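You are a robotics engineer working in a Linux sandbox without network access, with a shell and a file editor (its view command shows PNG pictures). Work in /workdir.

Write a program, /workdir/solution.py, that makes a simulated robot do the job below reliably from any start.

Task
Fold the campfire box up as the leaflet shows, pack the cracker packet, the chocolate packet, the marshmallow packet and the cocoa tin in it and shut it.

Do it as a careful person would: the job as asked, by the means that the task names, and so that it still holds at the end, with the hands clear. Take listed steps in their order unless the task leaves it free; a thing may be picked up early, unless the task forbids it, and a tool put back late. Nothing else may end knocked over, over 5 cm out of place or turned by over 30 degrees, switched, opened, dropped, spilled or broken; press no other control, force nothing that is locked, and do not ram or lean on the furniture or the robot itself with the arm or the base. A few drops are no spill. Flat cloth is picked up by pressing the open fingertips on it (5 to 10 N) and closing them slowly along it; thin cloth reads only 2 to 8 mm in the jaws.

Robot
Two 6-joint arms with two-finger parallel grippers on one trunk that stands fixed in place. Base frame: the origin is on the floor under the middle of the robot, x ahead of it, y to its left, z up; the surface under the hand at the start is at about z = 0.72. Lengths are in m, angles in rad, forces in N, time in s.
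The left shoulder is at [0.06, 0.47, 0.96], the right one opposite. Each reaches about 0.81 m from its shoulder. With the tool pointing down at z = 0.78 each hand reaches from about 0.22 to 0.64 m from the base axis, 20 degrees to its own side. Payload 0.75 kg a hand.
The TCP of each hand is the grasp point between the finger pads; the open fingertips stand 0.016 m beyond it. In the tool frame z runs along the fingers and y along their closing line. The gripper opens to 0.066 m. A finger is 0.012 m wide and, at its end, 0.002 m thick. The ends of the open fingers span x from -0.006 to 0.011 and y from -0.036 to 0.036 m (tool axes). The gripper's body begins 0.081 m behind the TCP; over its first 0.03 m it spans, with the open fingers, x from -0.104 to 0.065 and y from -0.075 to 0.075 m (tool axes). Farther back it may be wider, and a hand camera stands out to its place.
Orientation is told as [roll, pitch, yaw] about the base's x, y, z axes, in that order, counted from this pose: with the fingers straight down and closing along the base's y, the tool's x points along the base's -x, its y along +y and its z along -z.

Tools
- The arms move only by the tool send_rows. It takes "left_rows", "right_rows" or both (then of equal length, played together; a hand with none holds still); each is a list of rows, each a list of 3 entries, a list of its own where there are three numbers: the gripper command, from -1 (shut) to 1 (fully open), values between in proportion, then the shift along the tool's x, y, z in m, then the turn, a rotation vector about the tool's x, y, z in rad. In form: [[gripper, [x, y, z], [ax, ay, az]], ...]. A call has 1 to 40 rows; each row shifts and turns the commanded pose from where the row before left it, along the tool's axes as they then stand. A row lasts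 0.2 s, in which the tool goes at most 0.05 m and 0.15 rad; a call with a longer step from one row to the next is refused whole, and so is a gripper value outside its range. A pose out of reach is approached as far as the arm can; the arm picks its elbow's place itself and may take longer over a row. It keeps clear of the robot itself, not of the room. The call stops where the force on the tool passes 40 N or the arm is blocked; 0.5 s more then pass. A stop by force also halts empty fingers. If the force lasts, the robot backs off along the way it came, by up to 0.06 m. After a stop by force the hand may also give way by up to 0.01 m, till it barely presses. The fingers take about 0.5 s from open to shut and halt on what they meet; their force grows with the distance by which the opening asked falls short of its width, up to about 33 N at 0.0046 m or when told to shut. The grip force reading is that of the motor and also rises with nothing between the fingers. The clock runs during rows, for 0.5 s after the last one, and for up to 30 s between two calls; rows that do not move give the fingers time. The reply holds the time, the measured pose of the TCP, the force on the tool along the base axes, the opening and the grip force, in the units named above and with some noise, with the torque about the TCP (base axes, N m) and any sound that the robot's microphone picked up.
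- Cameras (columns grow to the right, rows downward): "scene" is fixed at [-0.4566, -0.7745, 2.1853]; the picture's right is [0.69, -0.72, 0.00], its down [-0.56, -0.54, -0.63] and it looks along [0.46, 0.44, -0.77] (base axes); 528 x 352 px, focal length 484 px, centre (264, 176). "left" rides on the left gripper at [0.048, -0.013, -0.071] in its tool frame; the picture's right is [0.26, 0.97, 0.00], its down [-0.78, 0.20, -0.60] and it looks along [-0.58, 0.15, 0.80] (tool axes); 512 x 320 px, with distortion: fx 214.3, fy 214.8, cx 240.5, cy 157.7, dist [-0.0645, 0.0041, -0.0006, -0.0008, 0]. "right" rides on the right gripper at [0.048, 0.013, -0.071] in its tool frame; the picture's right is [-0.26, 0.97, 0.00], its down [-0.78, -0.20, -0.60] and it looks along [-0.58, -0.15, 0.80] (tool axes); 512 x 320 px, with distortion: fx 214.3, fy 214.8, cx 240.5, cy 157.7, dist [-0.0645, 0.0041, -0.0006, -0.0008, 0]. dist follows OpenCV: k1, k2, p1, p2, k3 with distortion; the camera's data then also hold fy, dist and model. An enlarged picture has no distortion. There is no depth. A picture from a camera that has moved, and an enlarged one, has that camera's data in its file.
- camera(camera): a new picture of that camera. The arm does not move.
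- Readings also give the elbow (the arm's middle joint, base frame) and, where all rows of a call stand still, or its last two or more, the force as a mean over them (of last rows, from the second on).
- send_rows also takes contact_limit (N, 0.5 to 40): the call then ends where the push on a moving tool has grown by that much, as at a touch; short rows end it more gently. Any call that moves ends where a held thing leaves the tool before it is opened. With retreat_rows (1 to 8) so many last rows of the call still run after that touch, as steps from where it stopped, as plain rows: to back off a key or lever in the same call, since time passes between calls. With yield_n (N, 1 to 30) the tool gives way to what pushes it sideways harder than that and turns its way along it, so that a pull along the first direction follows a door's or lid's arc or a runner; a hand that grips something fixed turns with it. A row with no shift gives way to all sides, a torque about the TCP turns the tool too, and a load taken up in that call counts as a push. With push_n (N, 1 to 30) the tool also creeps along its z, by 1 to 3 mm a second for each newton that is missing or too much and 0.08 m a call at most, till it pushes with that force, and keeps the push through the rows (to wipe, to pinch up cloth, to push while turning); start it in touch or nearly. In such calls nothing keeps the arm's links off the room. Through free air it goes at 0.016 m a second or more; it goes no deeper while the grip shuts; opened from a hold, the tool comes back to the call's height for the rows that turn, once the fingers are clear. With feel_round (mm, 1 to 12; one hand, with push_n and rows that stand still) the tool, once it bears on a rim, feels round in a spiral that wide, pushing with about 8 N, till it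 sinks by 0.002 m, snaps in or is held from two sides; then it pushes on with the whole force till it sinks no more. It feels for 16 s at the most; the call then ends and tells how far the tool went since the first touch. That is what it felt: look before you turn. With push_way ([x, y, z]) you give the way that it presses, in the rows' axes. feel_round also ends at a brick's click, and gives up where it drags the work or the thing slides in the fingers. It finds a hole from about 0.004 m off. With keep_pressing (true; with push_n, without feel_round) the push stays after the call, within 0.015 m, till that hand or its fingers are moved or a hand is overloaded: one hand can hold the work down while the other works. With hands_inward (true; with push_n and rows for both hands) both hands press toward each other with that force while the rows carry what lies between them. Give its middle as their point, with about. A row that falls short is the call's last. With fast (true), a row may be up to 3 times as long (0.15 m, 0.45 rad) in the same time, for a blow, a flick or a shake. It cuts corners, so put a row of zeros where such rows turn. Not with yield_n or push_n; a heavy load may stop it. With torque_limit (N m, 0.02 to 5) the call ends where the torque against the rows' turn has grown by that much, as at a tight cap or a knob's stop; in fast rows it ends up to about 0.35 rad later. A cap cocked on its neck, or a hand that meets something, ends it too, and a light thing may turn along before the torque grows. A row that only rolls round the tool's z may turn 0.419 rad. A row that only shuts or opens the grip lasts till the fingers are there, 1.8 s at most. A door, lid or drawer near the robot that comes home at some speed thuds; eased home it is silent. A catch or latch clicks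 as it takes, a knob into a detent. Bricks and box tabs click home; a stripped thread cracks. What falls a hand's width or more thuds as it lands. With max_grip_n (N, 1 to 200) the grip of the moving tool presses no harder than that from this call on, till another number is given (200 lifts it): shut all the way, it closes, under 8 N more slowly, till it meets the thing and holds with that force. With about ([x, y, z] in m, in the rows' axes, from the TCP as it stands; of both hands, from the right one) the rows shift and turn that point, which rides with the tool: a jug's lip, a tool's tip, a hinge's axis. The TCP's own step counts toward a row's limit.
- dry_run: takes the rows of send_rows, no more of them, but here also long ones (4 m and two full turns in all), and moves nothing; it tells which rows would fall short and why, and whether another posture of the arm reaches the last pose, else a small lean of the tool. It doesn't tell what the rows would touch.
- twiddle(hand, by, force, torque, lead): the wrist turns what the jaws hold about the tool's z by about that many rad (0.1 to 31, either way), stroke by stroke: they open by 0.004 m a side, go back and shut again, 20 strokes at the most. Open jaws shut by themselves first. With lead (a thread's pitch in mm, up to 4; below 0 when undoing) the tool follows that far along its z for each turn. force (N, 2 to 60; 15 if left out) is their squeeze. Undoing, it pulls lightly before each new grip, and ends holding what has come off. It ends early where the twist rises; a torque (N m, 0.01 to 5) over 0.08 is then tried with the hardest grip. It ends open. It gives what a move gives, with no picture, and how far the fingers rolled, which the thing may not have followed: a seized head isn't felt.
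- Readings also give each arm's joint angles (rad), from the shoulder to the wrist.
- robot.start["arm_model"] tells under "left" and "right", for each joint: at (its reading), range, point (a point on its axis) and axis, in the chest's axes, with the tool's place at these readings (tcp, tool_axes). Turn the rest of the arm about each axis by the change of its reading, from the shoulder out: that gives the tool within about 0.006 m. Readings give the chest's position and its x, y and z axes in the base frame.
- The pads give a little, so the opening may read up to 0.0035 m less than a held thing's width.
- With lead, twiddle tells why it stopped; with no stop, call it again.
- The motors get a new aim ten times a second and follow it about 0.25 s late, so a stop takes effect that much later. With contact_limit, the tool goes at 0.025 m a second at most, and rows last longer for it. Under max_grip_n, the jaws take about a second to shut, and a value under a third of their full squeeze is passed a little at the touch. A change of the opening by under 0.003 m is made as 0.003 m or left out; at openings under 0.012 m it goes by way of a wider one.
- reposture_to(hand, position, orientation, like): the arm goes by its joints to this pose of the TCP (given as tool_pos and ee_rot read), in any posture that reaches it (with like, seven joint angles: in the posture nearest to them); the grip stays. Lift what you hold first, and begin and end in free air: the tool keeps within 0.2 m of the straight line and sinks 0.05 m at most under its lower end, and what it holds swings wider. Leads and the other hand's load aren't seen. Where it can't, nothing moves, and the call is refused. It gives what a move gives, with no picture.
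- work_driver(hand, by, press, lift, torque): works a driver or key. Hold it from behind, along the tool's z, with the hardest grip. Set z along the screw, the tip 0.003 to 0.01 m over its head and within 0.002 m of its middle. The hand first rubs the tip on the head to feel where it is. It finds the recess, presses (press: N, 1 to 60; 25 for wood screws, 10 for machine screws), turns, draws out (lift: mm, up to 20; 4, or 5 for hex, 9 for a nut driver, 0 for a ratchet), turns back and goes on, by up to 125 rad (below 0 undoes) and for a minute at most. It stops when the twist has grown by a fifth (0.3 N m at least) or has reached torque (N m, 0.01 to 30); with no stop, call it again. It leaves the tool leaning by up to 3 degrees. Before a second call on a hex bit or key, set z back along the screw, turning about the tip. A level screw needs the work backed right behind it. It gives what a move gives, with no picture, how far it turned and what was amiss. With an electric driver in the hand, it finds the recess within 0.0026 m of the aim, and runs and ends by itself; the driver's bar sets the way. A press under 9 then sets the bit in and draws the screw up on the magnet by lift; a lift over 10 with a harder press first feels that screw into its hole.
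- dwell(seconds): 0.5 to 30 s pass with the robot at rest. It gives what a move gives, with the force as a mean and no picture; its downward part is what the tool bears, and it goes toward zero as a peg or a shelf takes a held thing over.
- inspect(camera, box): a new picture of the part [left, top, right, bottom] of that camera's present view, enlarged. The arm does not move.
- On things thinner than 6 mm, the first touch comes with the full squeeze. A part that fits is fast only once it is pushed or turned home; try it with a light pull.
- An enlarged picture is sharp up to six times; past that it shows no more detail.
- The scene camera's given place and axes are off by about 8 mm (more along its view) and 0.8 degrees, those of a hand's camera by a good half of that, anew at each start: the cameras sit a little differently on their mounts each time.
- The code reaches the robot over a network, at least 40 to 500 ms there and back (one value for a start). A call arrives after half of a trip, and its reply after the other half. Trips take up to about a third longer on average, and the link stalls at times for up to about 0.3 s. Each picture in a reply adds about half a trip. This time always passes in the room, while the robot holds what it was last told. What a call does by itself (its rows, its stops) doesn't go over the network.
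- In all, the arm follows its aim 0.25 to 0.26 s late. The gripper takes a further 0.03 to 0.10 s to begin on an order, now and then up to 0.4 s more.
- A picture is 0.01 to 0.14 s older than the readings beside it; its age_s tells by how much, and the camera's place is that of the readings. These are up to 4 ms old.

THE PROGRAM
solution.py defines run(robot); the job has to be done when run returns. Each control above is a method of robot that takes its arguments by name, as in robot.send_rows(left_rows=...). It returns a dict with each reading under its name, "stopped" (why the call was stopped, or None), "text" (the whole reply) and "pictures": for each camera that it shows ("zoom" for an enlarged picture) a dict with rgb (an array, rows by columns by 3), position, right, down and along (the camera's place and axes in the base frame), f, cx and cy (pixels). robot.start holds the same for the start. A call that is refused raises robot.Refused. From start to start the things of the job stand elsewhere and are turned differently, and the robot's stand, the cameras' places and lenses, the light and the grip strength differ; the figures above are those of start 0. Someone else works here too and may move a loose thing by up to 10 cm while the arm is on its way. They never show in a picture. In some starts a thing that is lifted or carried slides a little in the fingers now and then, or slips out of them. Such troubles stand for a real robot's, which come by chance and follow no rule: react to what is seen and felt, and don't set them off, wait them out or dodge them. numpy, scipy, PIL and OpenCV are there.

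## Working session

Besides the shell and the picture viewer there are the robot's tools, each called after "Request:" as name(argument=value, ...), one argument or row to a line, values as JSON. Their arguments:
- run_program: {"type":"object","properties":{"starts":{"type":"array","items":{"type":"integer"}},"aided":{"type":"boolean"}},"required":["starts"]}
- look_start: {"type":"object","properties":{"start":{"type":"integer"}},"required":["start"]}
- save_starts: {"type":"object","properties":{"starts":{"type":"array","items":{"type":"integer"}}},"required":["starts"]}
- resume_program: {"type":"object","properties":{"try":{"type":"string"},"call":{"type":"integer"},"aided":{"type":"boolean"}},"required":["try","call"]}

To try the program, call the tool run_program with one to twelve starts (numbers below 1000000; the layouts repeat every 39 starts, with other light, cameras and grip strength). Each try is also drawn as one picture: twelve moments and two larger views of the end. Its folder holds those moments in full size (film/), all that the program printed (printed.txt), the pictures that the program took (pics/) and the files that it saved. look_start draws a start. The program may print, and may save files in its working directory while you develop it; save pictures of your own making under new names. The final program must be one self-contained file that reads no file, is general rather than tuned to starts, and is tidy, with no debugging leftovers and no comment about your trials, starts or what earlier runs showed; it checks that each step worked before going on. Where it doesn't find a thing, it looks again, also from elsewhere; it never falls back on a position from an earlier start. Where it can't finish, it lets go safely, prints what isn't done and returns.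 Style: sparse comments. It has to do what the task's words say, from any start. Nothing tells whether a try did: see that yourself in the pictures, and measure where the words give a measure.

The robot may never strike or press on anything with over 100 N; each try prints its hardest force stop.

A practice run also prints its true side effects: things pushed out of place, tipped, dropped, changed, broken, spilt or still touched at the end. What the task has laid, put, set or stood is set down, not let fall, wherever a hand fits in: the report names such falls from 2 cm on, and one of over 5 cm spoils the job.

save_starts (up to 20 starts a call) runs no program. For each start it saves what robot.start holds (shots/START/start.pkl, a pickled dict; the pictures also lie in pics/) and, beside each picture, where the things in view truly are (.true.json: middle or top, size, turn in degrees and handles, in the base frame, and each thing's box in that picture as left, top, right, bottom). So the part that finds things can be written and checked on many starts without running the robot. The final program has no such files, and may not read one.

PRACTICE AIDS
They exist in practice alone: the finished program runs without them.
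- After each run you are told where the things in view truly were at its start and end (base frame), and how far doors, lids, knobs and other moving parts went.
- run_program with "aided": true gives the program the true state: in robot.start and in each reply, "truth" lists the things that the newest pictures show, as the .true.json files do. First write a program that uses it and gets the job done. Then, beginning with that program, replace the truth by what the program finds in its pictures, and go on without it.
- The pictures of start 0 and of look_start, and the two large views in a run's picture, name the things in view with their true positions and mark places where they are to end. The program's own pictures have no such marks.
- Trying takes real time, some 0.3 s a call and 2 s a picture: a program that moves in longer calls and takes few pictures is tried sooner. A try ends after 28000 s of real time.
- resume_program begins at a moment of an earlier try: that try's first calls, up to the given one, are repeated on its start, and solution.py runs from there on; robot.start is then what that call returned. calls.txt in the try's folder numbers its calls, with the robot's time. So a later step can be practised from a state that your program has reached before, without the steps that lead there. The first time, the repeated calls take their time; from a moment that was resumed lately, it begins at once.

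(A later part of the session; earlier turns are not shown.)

```bash
cd /workdir; cat src/a_geo.py src/b_shapes.py src/c_view.py src/d_fit.py
```

```text
from contextlib import suppress
from functools import lru_cache, partial
from itertools import product

import cv2
import numpy as np
from scipy.optimize import least_squares
from scipy.spatial import cKDTree
from scipy.spatial.transform import Rotation

HANDS = ('left', 'right')
TABLE = 0.72
UP = np.array([0, 0, 1.0])
DOWN_AXES = np.diag([-1.0, 1, -1])
TIP, TIP_X = 0.016, 0.0039
rad = np.radians


class Failed(Exception):
    pass


def rv(v):
    return cv2.Rodrigues(np.asarray(v, float))[0]


def rotvec(R):
    return Rotation.from_matrix(R).as_rotvec()


def ry(a):
    c, s = np.cos(a), np.sin(a)
    return np.array([[c, 0, s], [0, 1, 0], [-s, 0, c]])


def rz(a):
    c, s = np.cos(a), np.sin(a)
    return np.array([[c, -s, 0], [s, c, 0], [0, 0, 1]])


def cs(degrees):
    return np.cos(rad(degrees)), np.sin(rad(degrees))


def unit(v):
    v = np.asarray(v, float)
    return v / (np.linalg.norm(v, axis=-1, keepdims=True) + 1e-12)


def wrap(a):
    return (a + np.pi) % (2 * np.pi) - np.pi


def frame(z, x):
    z = unit(z)
    x = unit(np.asarray(x, float) - z * (z @ x))
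    return np.stack([x, np.cross(z, x), z], 1)


UPPER, CRANK, FORE, HAND = 0.3, 0.0596, 0.3, 0.1997 + TIP
LOW = np.array([-3.05, -1.81, 0.035, -3.05, -1.83, -3.05])
HIGH = np.array([3.05, 1.22, 3.1, 3.05, 2.19, 3.05])
STIFFNESS = np.array([65, 210, 300, 45, 60, 30.0])
FLEX = np.array([0, 0.002, 0.003, 0.035, 0.03, 0])


class Kin:
    """Poses are those of the point between the fingertips."""

    def __init__(self, shoulder):
        self.S = np.array(shoulder, float)

    def chain(self, q):
        A0 = rz(q[0])
        A1 = A0 @ ry(q[1])
        A2 = A1 @ ry(q[2])
        A3 = A2 @ rz(q[3])
        R = A3 @ ry(q[4]) @ rz(q[5])
        elbow = self.S + A1 @ [CRANK, 0, UPPER]
        wrist = elbow + A2[:, 2] * FORE
        return (wrist + R[:, 2] * HAND, R, np.array([self.S, self.S, elbow, wrist, wrist, wrist]),
                np.array([UP, A0[:, 1], A0[:, 1], A2[:, 2], A3[:, 1], R[:, 2]]))

    def fk(self, q):
        return self.chain(q)[:2]

    def levers(self, q):
        """The tip's motion per joint, and each joint's lever to the hand's weight."""
        p, R, points, axes = self.chain(q)
        return np.cross(axes, p - points), -np.cross(axes, p - 0.136 * R[:, 2] - points)[:, 2]

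    def true(self, q, error):
        """The middle of the fingertips' ends, given the arm's six joint offsets and the shift of its shoulder."""
        p, R = self.fk(q + error[:6] + FLEX * self.levers(q)[1])
        return p + error[6:9] + TIP_X * R[:, 0], R

    def solve(self, p, R, error, near=None):
        q = self.ik(p - error[6:9] - TIP_X * R[:, 0], R, near)
        return q - error[:6] - FLEX * self.levers(q)[1]

    def ik(self, p, R, near=None):
        w = p - R[:, 2] * HAND - self.S
        u, k = np.hypot(UPPER, CRANK), np.arctan2(CRANK, UPPER)
        e = np.arccos(np.clip((w @ w - u * u - FORE ** 2) / (2 * u * FORE), -1, 1))
        q0, q2 = np.arctan2(w[1], w[0]), e + k
        q1 = np.arctan2(np.hypot(w[0], w[1]), w[2]) - np.arctan2(FORE * np.sin(e), u + FORE * np.cos(e)) - k
        M = (rz(q0) @ ry(q1 + q2)).T @ R
        q = np.array([q0, q1, q2, np.arctan2(M[1, 2], M[0, 2]), np.arccos(np.clip(M[2, 2], -1, 1)),
                      np.arctan2(M[2, 1], -M[2, 0])])
        if near is None:
            return q
        flipped = np.r_[q[:3], q[3] + np.pi, -q[4], q[5] + np.pi]
        return min((near + wrap(c - near) for c in (q, flipped)), key=lambda c: np.abs(c - near).sum())
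CARD = 0.003


class Solid:
    """A convex prism, given by its outline in mm, with points along its edges."""

    def __init__(self, outline, height, step=0.006):
        v = np.array(outline, float) / 1000
        if np.sum(v[:, 0] * np.roll(v[:, 1], -1) - v[:, 1] * np.roll(v[:, 0], -1)) < 0:
            v = v[::-1]
        e = np.roll(v, -1, 0) - v
        self.outline, self.height = v, height
        out = np.c_[unit(e)[:, ::-1] * [1, -1], np.zeros(len(v))]
        self.normals = np.vstack([out, UP, -UP])
        self.offsets = np.r_[(out[:, :2] * v).sum(1), height, 0]
        rows = []
        for i in range(len(v)):
            a, b = np.r_[v[i], 0], np.r_[v[i] + e[i], 0]
            edges = [(a + UP * height, b + UP * height, out[i], UP), (a, b, out[i], -UP)]
            if height > 2 * CARD:
                edges.append((a, a + UP * height, out[i], out[i - 1]))
            for p, q, m, n in edges:
                count = max(1, round(np.linalg.norm(q - p) / step))
                rows += [(p + (q - p) * (k + 0.5) / count, unit(q - p), m, n) for k in range(count)]
        self.points, self.tangents, self.face1, self.face2 = np.array(rows).transpose(1, 0, 2)

    def rim(self, eye):
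        sight = eye - self.points
        return (sight * self.face1).sum(1) * (sight * self.face2).sum(1) < 0

    def hit(self, eye, rays, within):
        rate = rays @ self.normals.T
        t = (self.offsets - self.normals @ eye) / np.where(rate == 0, 1e-12, rate)
        return np.where(rate < 0, t, 0).max(1).clip(0) < np.where(rate >= 0, t, within).min(1)


def both(half):
    return half + [(-x, y) for x, y in half[::-1]]


def make_panels():
    """name: (solid, parent, point on the crease, way from the crease to the free edge), flat, lid toward +y."""
    table = {
        'base': (both([(91.5, -86.7), (91.5, 86.6)]), None, (0, 0), (0, 0)),
        'front': (both([(93.5, -136.6), (93.5, -86.7)]), 'base', (0, -86.7), (0, -1)),
        'top': (both([(89.5, -143.4), (89.5, -136.6)]), 'front', (0, -136.6), (0, -1)),
        'inner': (both([(86.5, -191), (89.5, -143.4)]), 'top', (0, -143.4), (0, -1)),
        'back': (both([(91.7, 86.6), (91.7, 136.6)]), 'base', (0, 86.6), (0, 1)),
        'lid': (both([(87, 136.6), (87, 299.5)]), 'back', (0, 136.6), (0, 1)),
        'flap': (both([(82.5, 299.5), (70.5, 341.5)]), 'lid', (0, 299.5), (0, 1)),
    }
    wing = [(87, 143.5), (93, 146), (103, 151.5), (112, 161), (120, 174), (129, 189), (129, 277), (87, 293)]
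    for s in (-1, 1):
        for name, outline, parent, crease, way in (
                ('side', [(91.5, -83.3), (141.7, -83.3), (141.7, 83.3), (91.5, 83.3)], 'base', (91.5, 0), (s, 0)),
                ('front ear', [(95, -83.3), (140.3, -83.3), (140.3, -122.5), (130, -142.5), (95, -142.5)],
                 ('side', s), (0, -83.3), (0, -1)),
                ('back ear', [(95, 83.3), (140.3, 83.3), (140.3, 121.5), (130, 141), (95, 141)],
                 ('side', s), (0, 83.3), (0, 1)),
                ('wing', wing, 'lid', (87, 0), (s, 0)),
                ('tab', [(34, -191), (67, -191), (67, -194), (34, -194)], 'inner', (0, 0), (0, 0))):
            table[name, s] = ([(s * x, y) for x, y in outline], parent, (s * crease[0], crease[1]), way)
    return {name: (Solid(outline, CARD), parent, np.r_[np.array(crease) / 1000, CARD / 2], np.r_[way, 0.0])
            for name, (outline, parent, crease, way) in table.items()}


PANELS = make_panels()
CREASES = [name for name, panel in PANELS.items() if panel[3].any()]


def pose_panels(place, angles):
    poses = {None: (np.r_[place[:2], TABLE], rz(place[2]))}
    angle = dict(zip(CREASES, angles))
    for name, (_, parent, crease, way) in PANELS.items():
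        p, R = poses[parent]
        if angle.get(name):
            Q = R @ rv(np.array([way[1], -way[0], 0]) * angle[name])
            p, R = p + (R - Q) @ crease, Q
        poses[name] = p, R
    return [(PANELS[name][0], *poses[name]) for name in PANELS]


class Item:
    def __init__(self, length, width, height, round_=False):
        self.length, self.width, self.height, self.round = length / 1000, width / 1000, height / 1000, round_
        outline = ([np.multiply(cs(a), width / 2) for a in range(0, 360, 18)] if round_
                   else both([(length / 2, -width / 2), (length / 2, width / 2)]))
        self.solid = Solid(outline, self.height, 0.004)


ITEMS = {'cracker packet': Item(105, 54, 28), 'chocolate packet': Item(90, 40, 18),
         'marshmallow packet': Item(58, 52, 28), 'cocoa tin': Item(45, 45, 28, True)}
def sample(image, uv):
    flat = uv.reshape(-1, uv.shape[-2], 2).astype('f4')
    out = cv2.remap(image, flat[..., 0], flat[..., 1], cv2.INTER_LINEAR)
    return out.reshape(uv.shape[:-1] + image.shape[2:])


def corners(box):
    return np.stack(np.meshgrid(*np.transpose(box)), -1).reshape(-1, 3)


class View:
    """A picture without distortion; hand and q tell where a hand's camera was."""

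    def __init__(self, picture, hand=None, q=None):
        self.hand, self.q = hand, q
        self.eye = np.array(picture['position'], float)
        self.axes = frame(picture['along'], picture['right'])
        self.f, self.centre = picture['f'], np.array([picture['cx'], picture['cy']], float)
        rgb = np.asarray(picture['rgb'], 'f4')
        if picture.get('dist') is not None:
            matrix = lambda fy: np.array([[self.f, 0, self.centre[0]], [0, fy, self.centre[1]], [0, 0, 1]])
            given = matrix(picture.get('fy', self.f))
            self.centre = self.centre + (30, 20)
            maps = cv2.initUndistortRectifyMap(given, np.array(picture['dist'], float), None, matrix(self.f),
                                               (rgb.shape[1] + 60, rgb.shape[0] + 40), cv2.CV_32FC1)
            rgb = cv2.remap(rgb, *maps, cv2.INTER_CUBIC)
        self.rgb = cv2.GaussianBlur(rgb, (0, 0), 0.7).clip(0, 255)

    def mask(self, bodies, camera):
        """Blacks out convex bodies, each given by its corners."""
        mask = np.zeros(self.rgb.shape[:2], 'u1')
        for body in bodies:
            cv2.fillConvexPoly(mask, cv2.convexHull(np.int32(self.project(body, camera).clip(-2000, 2000))), 1)
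        self.rgb[mask > 0] = 0

    def pixels(self, local):
        return local[..., :2] / np.maximum(local[..., 2:], 1e-3) * self.f + self.centre

    def project(self, points, camera):
        return self.pixels((points - camera[0]) @ camera[1])

    def rays(self, uv, camera):
        return np.concatenate([(uv - self.centre) / self.f, np.ones(uv.shape[:-1] + (1,))], -1) @ camera[1].T

    def inside(self, uv, border=3):
        return ((uv > border) & (uv < np.array(self.rgb.shape[1::-1]) - border)).all(-1)


def covered(solids, eye, rays, within=np.inf):
    return np.any([np.zeros(len(rays))] + [solid.hit((eye - p) @ R, rays @ R, within) for solid, p, R in solids], 0)


def silhouette(view, camera, solids, screens):
    """Which edge points of the solids stand against the background, and their outward normals in the picture."""
    rim = np.concatenate([solid.rim((camera[0] - p) @ R) for solid, p, R in solids])
    points = edge_points(solids)
    tangents = np.vstack([solid.tangents @ R.T for solid, _, R in solids])
    outward = np.vstack([(solid.face1 + solid.face2) @ R.T for solid, _, R in solids])
    uv = view.project(points, camera)
    along = view.project(points + tangents * 1e-3, camera) - uv
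    index = np.flatnonzero(rim & view.inside(uv) & (np.linalg.norm(along, axis=1) > 0.05)
                           & ((points - camera[0]) @ camera[1][:, 2] > 0.03))
    uv, normal = uv[index], unit(along[index])[:, ::-1] * [1, -1]
    normal *= np.sign(((view.project(points[index] + outward[index] * 1e-4, camera) - uv) * normal).sum(1))[:, None]
    others = solids + [screen for screen in screens if screen[0].height > CARD]
    free = ~np.any([covered(others, camera[0], view.rays(uv + normal * d, camera)) for d in (1, 5)], 0)
    free &= ~covered(screens, camera[0], points[index] + UP * 0.002 - camera[0], 0.98)
    return index[free], normal[free]


def edge_points(solids):
    return np.vstack([solid.points @ R.T + p for solid, p, R in solids])


def finger_outline(opening):
    """Points on the fingertips' silhouettes in tool axes, the edges' directions and points within the fingers."""
    rows = []
    for s in (-1, 1):
        half = opening * 500 - 0.4
        for a, b, count in (((8.9, 0, 0), (-1.1, 0, 0), 5), ((-1.1, 0, 0), (-10.9, 3.4, -20), 8),
                            ((8.9, 2.1, 0), (13.3, 10, -20), 8)):
            a, b, within = (np.add(v, (0, half, 0)) * (1, s, 1) / 1000 for v in (a, b, (1, 2, -8)))
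            rows += [(a + (b - a) * t, unit(b - a), within) for t in np.linspace(0.2, 0.8 if count == 5 else 1, count)]
    return np.array(rows).transpose(1, 0, 2)


def find_mount(view, tip, axes, opening):
    """The camera's true place in tool axes, from where the open fingertips show, and the misfit in pixels."""
    points, tangents, within = finger_outline(opening)
    given, turn = (view.eye - tip) @ axes, axes.T @ view.axes
    bright = view.rgb.max(2)
    pixels = lambda p, m: view.project(p, (given + m[:3], turn @ rv([0, 0, m[3]])))
    m, prior = np.zeros(4), np.array([0.005, 0.005, 0.005, 0.006])
    for reach in (4, 3, 2, 2):
        uv = pixels(points, m)
        normal = unit(pixels(points + tangents * 1e-3, m) - uv)[:, ::-1] * [1, -1]
        normal *= np.sign(((uv - pixels(within, m)) * normal).sum(1))[:, None]
        if reach == 4:
            shifts = np.mgrid[-30:31, -30:31].reshape(2, -1).T[:, None]
            level = np.log(bright + 25)
            for part in np.split(np.arange(len(uv)), 2):
                at, n = uv[part] + shifts, 3 * normal[part]
                uv[part] += shifts[(sample(level, at + n) - sample(level, at - n)).clip(-1, 0.5).mean(1).argmax()]
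        steps = np.arange(-reach, reach + 0.1, 0.25)
        profile = sample(bright, uv[:, None] + steps[:, None] * normal[:, None])
        rise = profile[:, 4:] - profile[:, :-4]
        seen, clear = uv + normal * steps[rise.argmax(1) + 2][:, None], rise.max(1) > 6
        misfit = lambda m: ((pixels(points, m) - seen) * normal).sum(1)[clear]
        m = least_squares(lambda m: np.r_[misfit(m) / 0.4, m / prior], m, loss='soft_l1', x_scale=prior).x
    return given + m[:3], turn @ rv([0, 0, m[3]]), np.sqrt((np.sum(misfit(m) ** 2) + (~clear).sum()) / len(clear))
def hues(rgb):
    r, g, b = np.moveaxis(rgb + 2, -1, 0)
    return np.log(r / g), np.log(b / g), g


def looks_like(thing, rgb):
    red, blue, level = hues(rgb)
    return (level > 14) & {
        'table': lambda: (blue - red > 0.2) & (blue > -0.05),
        'box': lambda: (level > 32) & (np.abs(red - 0.24) < 0.16) & (np.abs(blue + 0.38) < 0.24),
        'leaflet': lambda: (level > 110) & (np.abs(red) < 0.14) & (np.abs(blue + 0.05) < 0.19) & (blue - red < 0.14),
        'marshmallow packet': lambda: (level > 90) & (np.abs(red) < 0.12) & (np.abs(blue) < 0.16) & (blue - red < 0.18),
        'cracker packet': lambda: (blue < -0.68) & (np.abs(red - 0.27) < 0.2),
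        'chocolate packet': lambda: (red > 0.55) & (blue > -0.4),
        'cocoa tin': lambda: (red < -0.1) & (blue < -0.12)}[thing]()


def ahead(profiles, steps):
    return np.roll(profiles, -steps, 1)


def card_edges(rgb):
    """Along each profile: how clearly card gives way to the blue table or the red floor, and whether it is one of these."""
    r, g, b = np.moveaxis(rgb + 2, -1, 0)
    hue, tan = np.stack(hues(rgb)[:2], -1), looks_like('box', rgb) & (r > 45)
    own = np.median(hue[tan], 0) if tan.sum() > 50 else np.array([0.24, -0.38])
    card = (r > 24) & (np.abs(hue - own) < np.add((0.1, 0.16), 1.5 / r[..., None])).all(-1)
    table, floor = b > 1.08 * r + 2, (hue - own > (0.19, -0.03)).all(-1) & (r > 45)
    blue, red = b - r * np.exp(own[1] - own[0]), r - g * np.exp(own[0])
    rise = sum((ahead(more, 2) - ahead(more, -2)) / (ahead(level, 5) + 30) * ahead(ground, 5)
               for more, level, ground in ((blue, b, table), (red, g, floor)))
    return rise * ahead(card, -6), (card | table | floor) & (np.maximum(r, b) > 50)


def item_edges(rgb):
    """Along each profile: how clearly something else gives way to table or card, and whether it can be told."""
    ground, shown = looks_like('table', rgb) | looks_like('box', rgb), rgb.max(-1) > 1
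    rise = np.linalg.norm(ahead(rgb, 2) - ahead(rgb, -2), axis=-1) / (rgb.max(-1) + 30)
    (red, blue, level), clear = hues(rgb), ahead(shown, 6) & ahead(shown, -7)
    shade = (blue > red + 0.04) & (level < 150) | (level < 36) & (red > 0.05) & (red < 0.55) & (blue < -0.1)
    return rise * ahead(ground | shade, 5) * ~ahead(ground, -6) * clear, clear


def fit(view, scene, mean, cov, edges, screens, noise=0.0005):
    """Moves the state, within its covariance, till the silhouette of scene(state) lies on the picture's edges.

    Returns the state, its covariance, the number of points matched and their share of those in sight."""
    value, axes = np.linalg.eigh(cov)
    root = (axes * np.sqrt(value.clip(0)))[:, value > 1e-10]
    rng = np.random.default_rng(0)
    w, spread = np.zeros(root.shape[1]), np.eye(root.shape[1])
    for stage in range(4):
        camera, solids = scene(mean + root @ w)
        index, normal = silhouette(view, camera, solids, screens)
        if len(index) < 8:
            return mean, cov, 0, 0.0
        points = edge_points(solids)[index]
        uv = view.project(points, camera)
        J = []
        for column in root.T:
            c, s = scene(mean + root @ w + column * 1e-3)
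            J.append(((view.project(edge_points(s)[index], c) - uv) * normal).sum(1) * 1e3)
        J = np.array(J).T
        sigma = np.hypot(0.5, noise * view.f / ((points - camera[0]) @ camera[1][:, 2]))
        reach = np.clip(3 * np.sqrt(((J @ spread) * J).sum(1)) + 3 * sigma + 2, 4, 60)
        steps = np.arange(-int(reach.max()) - 4, int(reach.max()) + 4.1, 0.5)
        rise, known = edges(sample(view.rgb, uv[:, None] + steps[:, None] * normal[:, None]))
        before, after = ahead(rise, -1), ahead(rise, 1)
        strength = rise * (rise > before) * (rise >= after) * (np.abs(steps) < reach[:, None])
        at = steps + 0.25 * ((after - before) / (2 * rise - before - after + 1e-9)).clip(-1, 1)
        best = np.argsort(-strength, 1)[:, :3]
        peaks = np.where(np.take_along_axis(strength, best, 1) > 0.08, np.take_along_axis(at, best, 1), 1e3)
        peaks += (J @ w)[:, None]
        weight = min(1, 25 / len(index))
        if stage < 2:
            for _ in range(7):
                draws = w + rng.standard_normal((500, len(w))) @ np.linalg.cholesky(spread + 1e-9 * np.eye(len(w))).T
                width = np.sqrt(((J @ spread) * J).sum(1) / 2 + 4 * sigma ** 2)
                off = np.abs((draws @ J.T)[..., None] - peaks).min(2) / width
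                cost = 6 * weight * (off ** 2 / (1 + off ** 2)).sum(1) + 0.15 * (draws ** 2).sum(1)
                elite = draws[np.argsort(cost)[:50]]
                w, spread = elite.mean(0), 0.25 * spread + 0.75 * np.cov(elite.T)
        for scale in (6, 4, 3, 2, 2):
            target = peaks[np.arange(len(peaks)), np.abs(peaks - (J @ w)[:, None]).argmin(1)]
            off = (target - J @ w) / sigma
            trust = weight / sigma ** 2 / (1 + (off / scale) ** 2) ** 2
            posterior = np.linalg.inv(np.eye(len(w)) + J.T * trust @ J)
            w = posterior @ J.T @ (trust * target)
        spread = 0.15 * np.eye(len(w)) + posterior if stage == 0 else posterior
    matched = int((np.abs(off) < 2.5).sum())
    sight = (known[:, np.abs(steps) <= 4].mean(1) > 0.6) | (np.abs(off) < 2.5)
    view.trace = uv, normal, index, off, sigma, sight  # dev
    return mean + root @ w, root @ posterior @ root.T, matched, matched / max(1, sight.sum())
```

```bash
cd /workdir; cat src/e_world.py src/f_arm.py src/g_rig.py
```

```text
class World:
    """A Kalman filter over the errors of arms and cameras, the places of things and the creases' angles."""

    def __init__(self):
        arm = [0.025, 0.007, 0.008, 0.045, 0.045, 0.04, 0.005, 0.003, 0.003, 0.006, 0.006, 0.003]
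        sigmas = {'left': arm, 'right': arm, 'scene': [0.01] * 3 + [0.012] * 3, 'jitter': [0] * 6, 'box': [0] * 3}
        sigmas.update({name: [0] for name in CREASES})
        sigmas.update({name: [0] * 3 for name in ITEMS})
        ends = np.cumsum([len(s) for s in sigmas.values()])
        self.at = {name: np.arange(end - len(s), end) for (name, s), end in zip(sigmas.items(), ends)}
        self.x, self.P = np.zeros(ends[-1]), np.diag(np.concatenate(list(sigmas.values())) ** 2)
        self.kin, self.mount, self.level = {}, {}, {}
        self.table, self.leaflet, self.leaflet_score = np.array([[0.4, 0]] * 2), np.zeros((0, 3)), 0.004

    def __getitem__(self, name):
        return self.x[self.at[name]]

    def guess(self, name, value, sigma):
        i = self.at[name]
        self.x[i], self.P[i], self.P[:, i] = value, 0, 0
        self.blur(name, sigma)

    def blur(self, name, sigma):
        self.P[self.at[name], self.at[name]] += np.square(sigma)

    def sigma(self, name):
        return np.sqrt(self.P[self.at[name], self.at[name]])

    def angle(self, crease):
        return float(np.degrees(self[crease][0]))

    def expect(self, crease, degrees, sigma=5):
        self.guess(crease, rad(degrees), rad(sigma))

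    def suppose(self, creases, angles, sigma, drift=0.0):
        self.blur('box', np.multiply([1, 1, 4], drift))
        for crease, angle in zip(creases, angles):
            self.expect(crease, angle, sigma)

    def point(self, x, y, z=0):
        return np.r_[self['box'][:2], TABLE] + self.way(x, y, z) / 1000

    def way(self, x, y, z=0):
        return rz(self['box'][2]) @ [x, y, z]

    def camera(self, view, x=None):
        x = self.x if x is None else x
        error, jitter = x[self.at[view.hand or 'scene']], x[self.at['jitter']]
        if view.hand is None:
            return view.eye + error[:3], rv(error[3:]) @ view.axes
        p, R = self.kin[view.hand].true(view.q, error)
        Q = R @ rv(error[9:] + jitter[3:])
        offset, turn = self.mount[view.hand]
        return p - TIP_X * R[:, 0] + jitter[:3] + Q @ offset, Q @ turn

    def solids(self, thing, x=None):
        x = self.x if x is None else x
        place = x[self.at[thing]]
        if thing == 'box':
            return pose_panels(place, [x[self.at[name][0]] for name in CREASES])
        return [(ITEMS[thing].solid, np.r_[place[:2], TABLE + self.level.get(thing, 0)], rz(place[2]))]

    def match(self, view, thing):
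        """The state that this view suggests, its covariance, the points matched and their share."""
        self.guess('jitter', 0, [0.0004] * 3 + [0.002] * 3 if view.hand else 0)
        names = [view.hand or 'scene', 'jitter', thing] + (CREASES if thing == 'box' else [])
        i = np.concatenate([self.at[name] for name in names])
        i = i[self.P[i, i] > 1e-12]

        def scene(part):
            x = self.x.copy()
            x[i] = part
            return self.camera(view, x), self.solids(thing, x)

        before = self.P[np.ix_(i, i)]
        screens = [solid for other in ('box', *self.level) if thing not in ('box', other) for solid in self.solids(other)]
        mean, cov, count, share = fit(view, scene, self.x[i], before, card_edges if thing == 'box' else item_edges, screens)
        gain = np.linalg.solve(before + 1e-14 * np.eye(len(i)), self.P[i]).T
        return self.x + gain @ (mean - self.x[i]), self.P - gain @ (before - cov) @ gain.T, count, share

    def choose(self, view, thing, suppositions, least=0.75):
        """Keeps the supposition that the view bears out best, if it bears out any."""
        kept, tries = (self.x, self.P), []
        for suppose in suppositions:
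            self.x, self.P = kept[0].copy(), kept[1].copy()
            suppose()
            tries.append(self.match(view, thing))
        x, P, count, share = max(tries, key=lambda t: t[2] * t[3] ** 2)
        good = count >= 20 and share > least
        self.x, self.P = (x, (P + P.T) / 2) if good else kept
        return good

    def see(self, view, thing='box'):
        return self.choose(view, thing, [lambda: None])

    def follow(self, view, drift, creases=(), states=((),), sigma=6, least=0.8):
        """Finds the box again after it may have slid, with these creases near one of these states."""
        return any(self.choose(view, 'box', [partial(self.suppose, creases, state, sigma, spread) for state in states], least)
                   for spread in (drift, 3 * drift))

    def plan_view(self, view, height=0.0):
        """The picture laid onto a level plane over the table, cell by cell of GRID."""
        camera = self.camera(view)
        cells = np.dstack([GRID, np.full(GRID.shape[:2], TABLE + height)])
        return sample(view.rgb, view.project(cells, camera))

    def find(self, view, thing):
        """Searches the whole table; a thing that lies on the card is taken to be that much higher."""
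        blue = looks_like('table', self.plan_view(view)).astype('u1')
        seen = GRID[cv2.morphologyEx(blue, cv2.MORPH_OPEN, np.ones((7, 7), 'u1')) > 0]
        self.table = np.array([np.vstack([seen, self.table]).min(0), np.vstack([seen, self.table]).max(0)])
        return self.find_box(view) if thing == 'box' else self.find_leaflet(view) if thing == 'leaflet' else self.find_item(view, thing)

    def find_box(self, view):
        sight, angles = np.array([0.4, 0, TABLE]) - self.camera(view)[0], [self[name][0] for name in CREASES]

        def outlines(yaw):
            panels = [solid.outline @ R[:, :2].T + p for solid, p, R in pose_panels(np.array([0, 0, yaw]), angles)]
            return [panel[:, :2] - (panel[:, 2:] - TABLE) * sight[:2] / sight[2] for panel in panels]

        plan = self.plan_view(view)
        found = scan(looks_like('box', plan) * 1.0 - looks_like('table', plan), outlines, range(0, 360, 3), 100)
        best = found[0][1]
        turned = next(place for _, place in found if np.cos(place[2] - best[2]) < 0)
        return self.choose(view, 'box', [lambda p=p, k=k: self.guess('box', p, np.multiply([0.03, 0.03, 0.08], k))
                                         for p, k in ((best, 0.4), (best, 1), (turned, 0.4))])

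    def find_item(self, view, name):
        item, plan = ITEMS[name], self.plan_view(view, ITEMS[name].height)
        within = ((GRID > self.table[0] - 0.02) & (GRID < self.table[1] + 0.02)).all(-1)
        own = cv2.morphologyEx(looks_like(name, plan).astype('u1'), cv2.MORPH_CLOSE, np.ones((3, 3), 'u1')) * within
        ground = (looks_like('table', plan) | looks_like('box', plan)) * (1 - own) * (cv2.blur(own * 1.0, (7, 7)) > 0.1)
        score, place = scan(own - 0.3 * ground, lambda yaw: [item.solid.outline @ rz(yaw)[:2, :2].T],
                            range(0, 1 if item.round else 180, 10), 22)[0]
        if score < 0.45 * item.length * item.width:
            return False
        self.level[name] = CARD * covered(self.solids('box'), np.r_[place[:2], 1], -UP[None])[0]
        turns, spread = (0, np.pi / 2)[:1 + (0 < item.length - item.width < 0.01)], [0.008, 0.008, 0.2 * (not item.round)]
        return self.choose(view, name, [lambda t=t: self.guess(name, place + (0, 0, t), spread) for t in turns], 0.6)

    def find_leaflet(self, view):
        """The leaflet leans back from the line where it meets the table."""
        plan, foot = self.plan_view(view), np.array(both([(0.213, 0), (0.213, 0.024)]))[:, ::-1]
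        score, place = scan(looks_like('leaflet', plan) * 1.0 - looks_like('table', plan), lambda yaw: [foot @ rz(yaw)[:2, :2].T],
                            range(-26, 27, 2), 64, 0.5, (np.abs(GRID - (0.66, 0)) < (0.15, 0.28)).all(-1))[0]
        if score > self.leaflet_score:
            y, z = np.mgrid[-0.22:0.221:0.02, 0.01:0.275:0.02].reshape(2, -1)
            points = np.vstack([np.c_[0.15 * z, y, z], np.c_[0.7 * z, y, 0 * z]])
            self.leaflet, self.leaflet_score = points @ rz(place[2]).T + np.r_[place[:2], TABLE], score
        return score > 0.008


def scan(evidence, outlines, yaws, size, surround=1.5, where=True):
    """For each yaw, the score and the place where the outlines cover most evidence and have least round them."""
    evidence, found = np.pad(evidence.astype('f4'), size), []
    for yaw in rad(yaws):
        shape = np.zeros((2 * size + 1,) * 2, 'u1')
        for outline in outlines(yaw):
            cv2.fillConvexPoly(shape, np.int32((outline / CELL + size + 0.5)[:, ::-1]), 1)
        ring = cv2.dilate(shape, np.ones((9, 9), 'u1')) - shape
        score = cv2.matchTemplate(evidence, (shape - surround * ring).astype('f4'), cv2.TM_CCORR) * where
        found.append((score.max() * CELL ** 2, np.r_[GRID[np.unravel_index(score.argmax(), score.shape)], yaw]))
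    return sorted(found, key=lambda f: -f[0])


CELL = 0.004
GRID = np.mgrid[0.1:0.92:CELL, -0.72:0.72:CELL].transpose(1, 2, 0)
@lru_cache(None)
def hand_shape(opening_mm):
    """The hand as boxes [low, high] in tool axes from the fingertips, and as points."""
    boxes = [[-20, -76, -118, 20, 76, -88], [38, -14, -112, 66, 14, -82], [-116, -26, -158, -38, 26, -108],
             [-42, -40, -216, 42, 40, -118]]
    half = opening_mm / 2
    for near, far, x0, x1, thick in ((0, 8, -4, 10, 5), (8, 20, -11, 13, 10), (20, 45, -20, 20, 20), (45, 88, -28, 28, 26)):
        boxes += [[x0, half, -far, x1, half + thick, -near], [x0, -half - thick, -far, x1, -half, -near]]
    boxes = np.array(boxes, float).reshape(-1, 2, 3) / 1000 - (TIP_X, 0, 0)
    grids = [np.meshgrid(*[np.linspace(a, b, int((b - a) / 0.025) + 2) for a, b in zip(*box)]) for box in boxes]
    return boxes, np.vstack([np.stack(grid, -1).reshape(-1, 3) for grid in grids])


def hand_points(p, R, grip):
    return hand_shape(round(33 * (grip + 1) / 4) * 4)[1] @ R.T + p


def clearance(pose, points):
    p, R, grip = pose[:3]
    boxes, local = hand_shape(round(33 * (grip + 1) / 4) * 4)[0], ((points - p) @ R)[:, None]
    return np.linalg.norm(np.maximum(boxes[:, 0] - local, local - boxes[:, 1]).clip(0), axis=2).min(initial=1)


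def gap(one, other):
    return min(clearance(one, hand_points(*other[:3])), clearance(other, hand_points(*one[:3])))


def jaws(mm):
    return float(np.clip(mm / 33 - 1, -1, 1))


FREE = np.zeros(3)


class Arm:
    """Turns paths of (tip, axes, grip, push) into rows, leading the soft joints by their sag, friction and load."""

    def __init__(self, name, start, world):
        self.name, self.world = name, world
        self.side = 1 if name == 'left' else -1
        self.sign = np.array([-1, 1, 1, -1, 1, -1.0]) if name == 'left' else np.ones(6)
        self.kin = world.kin[name] = Kin(np.add(start['chest position'], [0.06, 0.47 * self.side, 0]))
        self.way, self.grip = np.zeros(6), 1.0
        self.read(start)
        self.sync(self.q + self.lead(self.q, FREE))

    def read(self, reply):
        value = lambda key: np.array(reply[f'{self.name}_{key}'], float)
        R = Rotation.from_euler('xyz', value('ee_rot')).as_matrix() @ DOWN_AXES
        self.q = self.kin.ik(value('tool_pos') + TIP * R[:, 2], R, value('joint angles')[[0, 1, 3, 4, 5, 6]] * self.sign)
        self.force, self.torque = value('ft_force'), value('torque')
        self.opening, self.squeeze = 1000 * float(value('opening')), float(value('finger_force'))

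    def lead(self, q, push):
        motion, weight = self.kin.levers(q)
        friction = np.abs(weight - motion @ push / 20) * [0, 27, 23, 0, 0, 0] + [2.5, 1, 2, 3, 3, 3]
        return (weight * [0, -38, -37, -30, -65, 0] + self.way * friction) / 1000 + motion @ push / STIFFNESS

    def sync(self, command):
        self.command, self.aim, self.push = command, self.q.copy(), FREE
        self.bias = command - self.q - self.lead(self.q, FREE)

    def pose(self, q=None):
        return self.kin.true(self.q if q is None else q, self.world[self.name])

    def solve(self, p, R, near=None):
        return self.kin.solve(p, R, self.world[self.name], near)

    def room(self, poses):
        """The least room, in rad, to the joint limits, the straight wrist and the robot's own platform."""
        least, q = 1, None
        for p, R, grip, *_ in poses:
            q, points = self.solve(p, R, q), hand_points(p, R, grip)
            platform = np.maximum(points[:, 0] - 0.183, points[:, 2] - 0.85).min()
            least = min(least, (q - LOW).min(), (HIGH - q).min(), HIGH[1] - 0.04 - q[1], q[4] - 0.25, 10 * platform)
            if least <= 0:
                break
        return least

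    def path(self, waypoints, step, turn):
        last, out = (*self.pose(self.aim), self.grip, self.push), []
        for point in waypoints:
            new = [old if value is None else value for old, value in zip(last, (*point, None, None, None))]
            shift, spin, more = new[0] - last[0], rotvec(last[1].T @ new[1]), new[3] - last[3]
            count = int(max(np.linalg.norm(v) / most for v, most in ((shift, step), (spin, turn), (more, 4)))) + 1
            out += [(last[0] + shift * t, last[1] @ rv(spin * t), new[2], last[3] + more * t)
                    for t in np.arange(1, count + 1) / count]
            last = new
        return out

    def rows(self, path):
        rows = []
        for p, R, grip, push in path:
            q = self.solve(p, R, self.aim)
            loading = self.kin.levers(q)[0] @ (push - self.push) / STIFFNESS
            self.way = np.clip(self.way + (q - self.aim + 0.3 * loading) / 0.002, -1, 1)
            self.aim, self.push, self.grip, self.bias = q, push, grip, 0.7 * self.bias
            goal = q + self.lead(q, push) + self.bias
            shift, spin = self.step(goal)
            over = max(np.linalg.norm(shift) / 0.047, np.linalg.norm(spin) / 0.14)
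            if over > 1:
                goal = self.command + (goal - self.command) / over
                shift, spin = self.step(goal)
            self.command = goal
            rows.append([float(grip), shift.tolist(), spin.tolist()])
        return rows

    def step(self, goal):
        (p0, R0), (p1, R1) = self.kin.fk(self.command), self.kin.fk(goal)
        return R0.T @ (p1 - p0 - TIP * (R1[:, 2] - R0[:, 2])), rotvec(R0.T @ R1)
class Stopped(Failed):
    pass


class Slipped(Stopped):
    pass


class Rig:
    def __init__(self, robot):
        self.robot, self.world, self.reply = robot, World(), robot.start
        self.arms = {hand: Arm(hand, robot.start, self.world) for hand in HANDS}
        self.scene = View(robot.start['pictures']['scene'])
        self.unsure, self.out, self.clicks = set(self.arms.values()), set(), 0

    def take(self, reply):
        self.reply = reply
        self.clicks += reply['text'].partition('heard:')[2].split('\n')[0].count('click')
        for arm in self.arms.values():
            arm.read(reply)

    def other(self, arm):
        return self.arms[HANDS[arm.name == 'left']]

    def vet(self, paths):
        for k in range(len(next(iter(paths.values()))) - 1, -1, -2):
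            poses = [paths[hand][k][:3] if hand in paths else (*arm.pose(), arm.grip) for hand, arm in self.arms.items()]
            if gap(*poses) < 0.003:
                raise Failed('the hands would meet')
        for hand, path in paths.items():
            q = self.arms[hand].aim
            for p, R, _, _ in path:
                q = self.arms[hand].solve(p, R, q)
                if (q < LOW).any() or (q > HIGH).any():
                    raise Failed(f'out of the {hand} arm\'s reach: {q.round(2)}')

    def go(self, moves, step=0.03, turn=0.09, **options):
        """Plays {arm: waypoints}; a waypoint is (tip, axes, grip, push), where None or nothing keeps the last."""
        paths = {arm.name: arm.path(points, step, turn) for arm, points in moves.items()}
        count = max(map(len, paths.values()))
        paths = {hand: path + path[-1:] * (count - len(path)) for hand, path in paths.items()}
        self.vet(paths)
        for first in range(0, count, 40):
            self.send(moves, {f'{hand}_rows': self.arms[hand].rows(path[first:first + 40]) for hand, path in paths.items()}, options)

    def send(self, arms, rows, options):
        try:
            self.take(self.robot.send_rows(**rows, **options))
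            trouble = self.reply['stopped'] or ('out of reach' in self.reply['text'] and 'out of reach')
        except self.robot.Refused as refusal:
            trouble = str(refusal)
        if trouble:
            for arm in arms:
                arm.sync(arm.q.copy())
            self.unsure |= set(arms)
            raise (Slipped if 'held thing' in trouble else Stopped)(trouble)

    def grip(self, arm, opening, most=200):
        arm.grip = jaws(opening)
        self.send([arm], {f'{arm.name}_rows': [[arm.grip, [0, 0, 0], [0, 0, 0]]]}, {'max_grip_n': most})

    def trace(self, moves, most=0.012, persist=True, **options):
        """Goes through the poses one by one, leading each arm by as much as its load holds it back."""
        lead = dict.fromkeys(moves, FREE)
        for poses in zip(*moves.values()):
            with suppress(*[Slipped] * persist):
                self.go({arm: [(pose[0] + lead[arm], *pose[1:])] for arm, pose in zip(moves, poses)}, 0.008, **options)
            for arm, pose in zip(moves, poses):
                lead[arm] = np.clip(lead[arm] + 0.7 * (pose[0] - arm.pose()[0]), -most, most)

    def reset(self, arm):
        """Makes the commanded pose known again; the hand has to be in free air."""
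        p, R = arm.kin.fk(arm.q)
        q = arm.q
        self.take(self.robot.reposture_to(hand=arm.name, position=(p - TIP * R[:, 2]).tolist(),
                                          orientation=Rotation.from_matrix(R @ DOWN_AXES).as_euler('xyz').tolist(),
                                          like=np.insert(q * arm.sign, 2, 0).tolist()))
        arm.way = np.clip(arm.way + (arm.q - q) / 0.002, -1, 1)
        arm.sync(q)
        self.unsure.discard(arm)

    def above(self, arm, p, R, grip, clear):
        p = p + UP * max(0, TABLE + clear - hand_points(p, R, grip)[:, 2].min())
        inward = unit((arm.kin.S - p) * [1, 1, 0])
        options = [p + inward * d for d in (0, 0.02, 0.04, 0.07, 0.1)]
        return max(options, key=lambda o: min(arm.room([(o, R, grip)]), 0.05))

    def travel(self, arm, p, R, grip=None, clear=0.11):
        """Up till the hand clears this height, over by the joints, and down."""
        grip = arm.grip if grip is None else grip
        self.out.add(arm)
        here, axes = arm.pose(arm.aim)
        points = [(self.above(arm, here, axes, arm.grip, clear), axes, None, FREE)]
        if arm in self.unsure:
            self.go({arm: points})
            self.reset(arm)
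        for aside in (0, 0.08, 0.16, None):
            if aside is None:
                raise Failed('no way past the other hand')
            route, via = list(points), self.above(arm, p + (0, aside * arm.side, 0), R, grip, clear)
            a, b = arm.solve(*points[0][:2], arm.aim), arm.solve(via, R)
            for q in np.linspace(a, b, int(np.abs(b - a).max() / 0.07) + 2)[1:]:
                tip, axes = arm.pose(q)
                route.append((tip + UP * max(0, TABLE + clear - hand_points(tip, axes, grip)[:, 2].min()), axes, grip))
            route += [(self.above(arm, p, R, grip, clear), R), (p, R)]
            other = self.other(arm)
            if min(gap(pose, (*other.pose(), other.grip)) for pose in arm.path(route, 0.04, 0.12)[2:]) > 0.008:
                break
        self.go({arm: route}, 0.04, 0.12)
        if np.linalg.norm(arm.pose()[0] - p) > 0.009:
            self.reset(arm)
            self.go({arm: [(p + UP * 0.01, R), (p, R)]}, 0.01)

    def parking(self, arm):
        """A pose off the work where the arm hides the least of the table from the scene camera."""
        spots = np.mgrid[0.27:0.58:0.05, -0.4:0.41:0.05, TABLE:TABLE + 0.1].reshape(3, -1).T
        rays, options = unit(spots - self.scene.eye), []
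        for x, y, z in ((0.32, 0.47, 0.93), (0.3, 0.58, 0.93), (0.45, 0.55, 0.93), (0.52, 0.53, 0.93), (0.07, 0.2, 0.95)):
            p = np.array([x, y * arm.side, z])
            out = unit((p - arm.kin.S) * [1, 1, 0])
            R = frame(out * 0.3 - UP, -out)
            joints = np.vstack([arm.kin.chain(arm.solve(p, R))[2][1:4], p]) - self.scene.eye
            links = np.vstack([np.linspace(a, b, 8) for a, b in zip(joints, joints[1:])])
            hidden = np.linalg.norm(np.cross(links[:, None], rays), axis=2).min(0) < 0.06
            options.append((hidden @ (0.5 - np.abs(spots[:, 1])) + 0.5 * (x < 0.2) + x, p, R))
        return min(options, key=lambda o: o[0])[1:]

    def park(self, arm, clear=0.11):
        self.travel(arm, *self.parking(arm), None, clear)
        self.out.discard(arm)

    def park_all(self):
        for arm in [arm for arm in self.arms.values() if arm in self.out]:
            self.park(arm)

    def alone(self, arm):
        if self.other(arm) in self.out:
            self.park(self.other(arm))

    def withdraw(self, arm, wider=0, by=0.05):
        p, R = arm.pose()
        self.go({arm: [(p, R, jaws(arm.opening + wider), FREE), (p + unit(UP - 2 * R[:, 2]) * by,)]}, 0.015)

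    def look(self, arm):
        view, mount = View(self.robot.camera(camera=arm.name)['pictures'][arm.name], arm.name, arm.q), self.world.mount
        if arm.name not in mount:
            offset, turn, misfit = find_mount(view, *arm.kin.fk(arm.q), arm.opening / 1000)
            if misfit > 0.8:
                return None
            mount[arm.name] = offset, turn
        fingers = hand_shape(round(arm.opening))[0][4:] + (TIP_X, 0, 0)
        view.mask([np.maximum(corners(box), (-1, -1, -0.07)) for box in fingers], mount[arm.name])
        return view

    def overview(self, centre, radius):
        camera = self.world.camera(self.scene)
        uv, r = self.scene.project(centre, camera), radius * self.scene.f / np.linalg.norm(centre - camera[0])
        size = np.array(self.scene.rgb.shape[1::-1])
        box = np.r_[np.clip(uv - r, 0, size - 20), np.clip(uv + r, 20, size)].astype(int).tolist()
        view, cube = View(self.robot.inspect(camera='scene', box=box)['pictures']['zoom']), corners([[-0.04] * 3, [0.04] * 3])
        for arm in self.arms.values():
            (p, R), joints = arm.pose(), arm.kin.chain(arm.q)[2][1:4]
            view.mask([np.vstack([a + cube, b + cube]) for a, b in zip(joints, joints[1:])]
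                      + [corners(box) @ R.T + p for box in hand_shape(round(arm.opening))[0]], self.world.camera(view))
        return view
```

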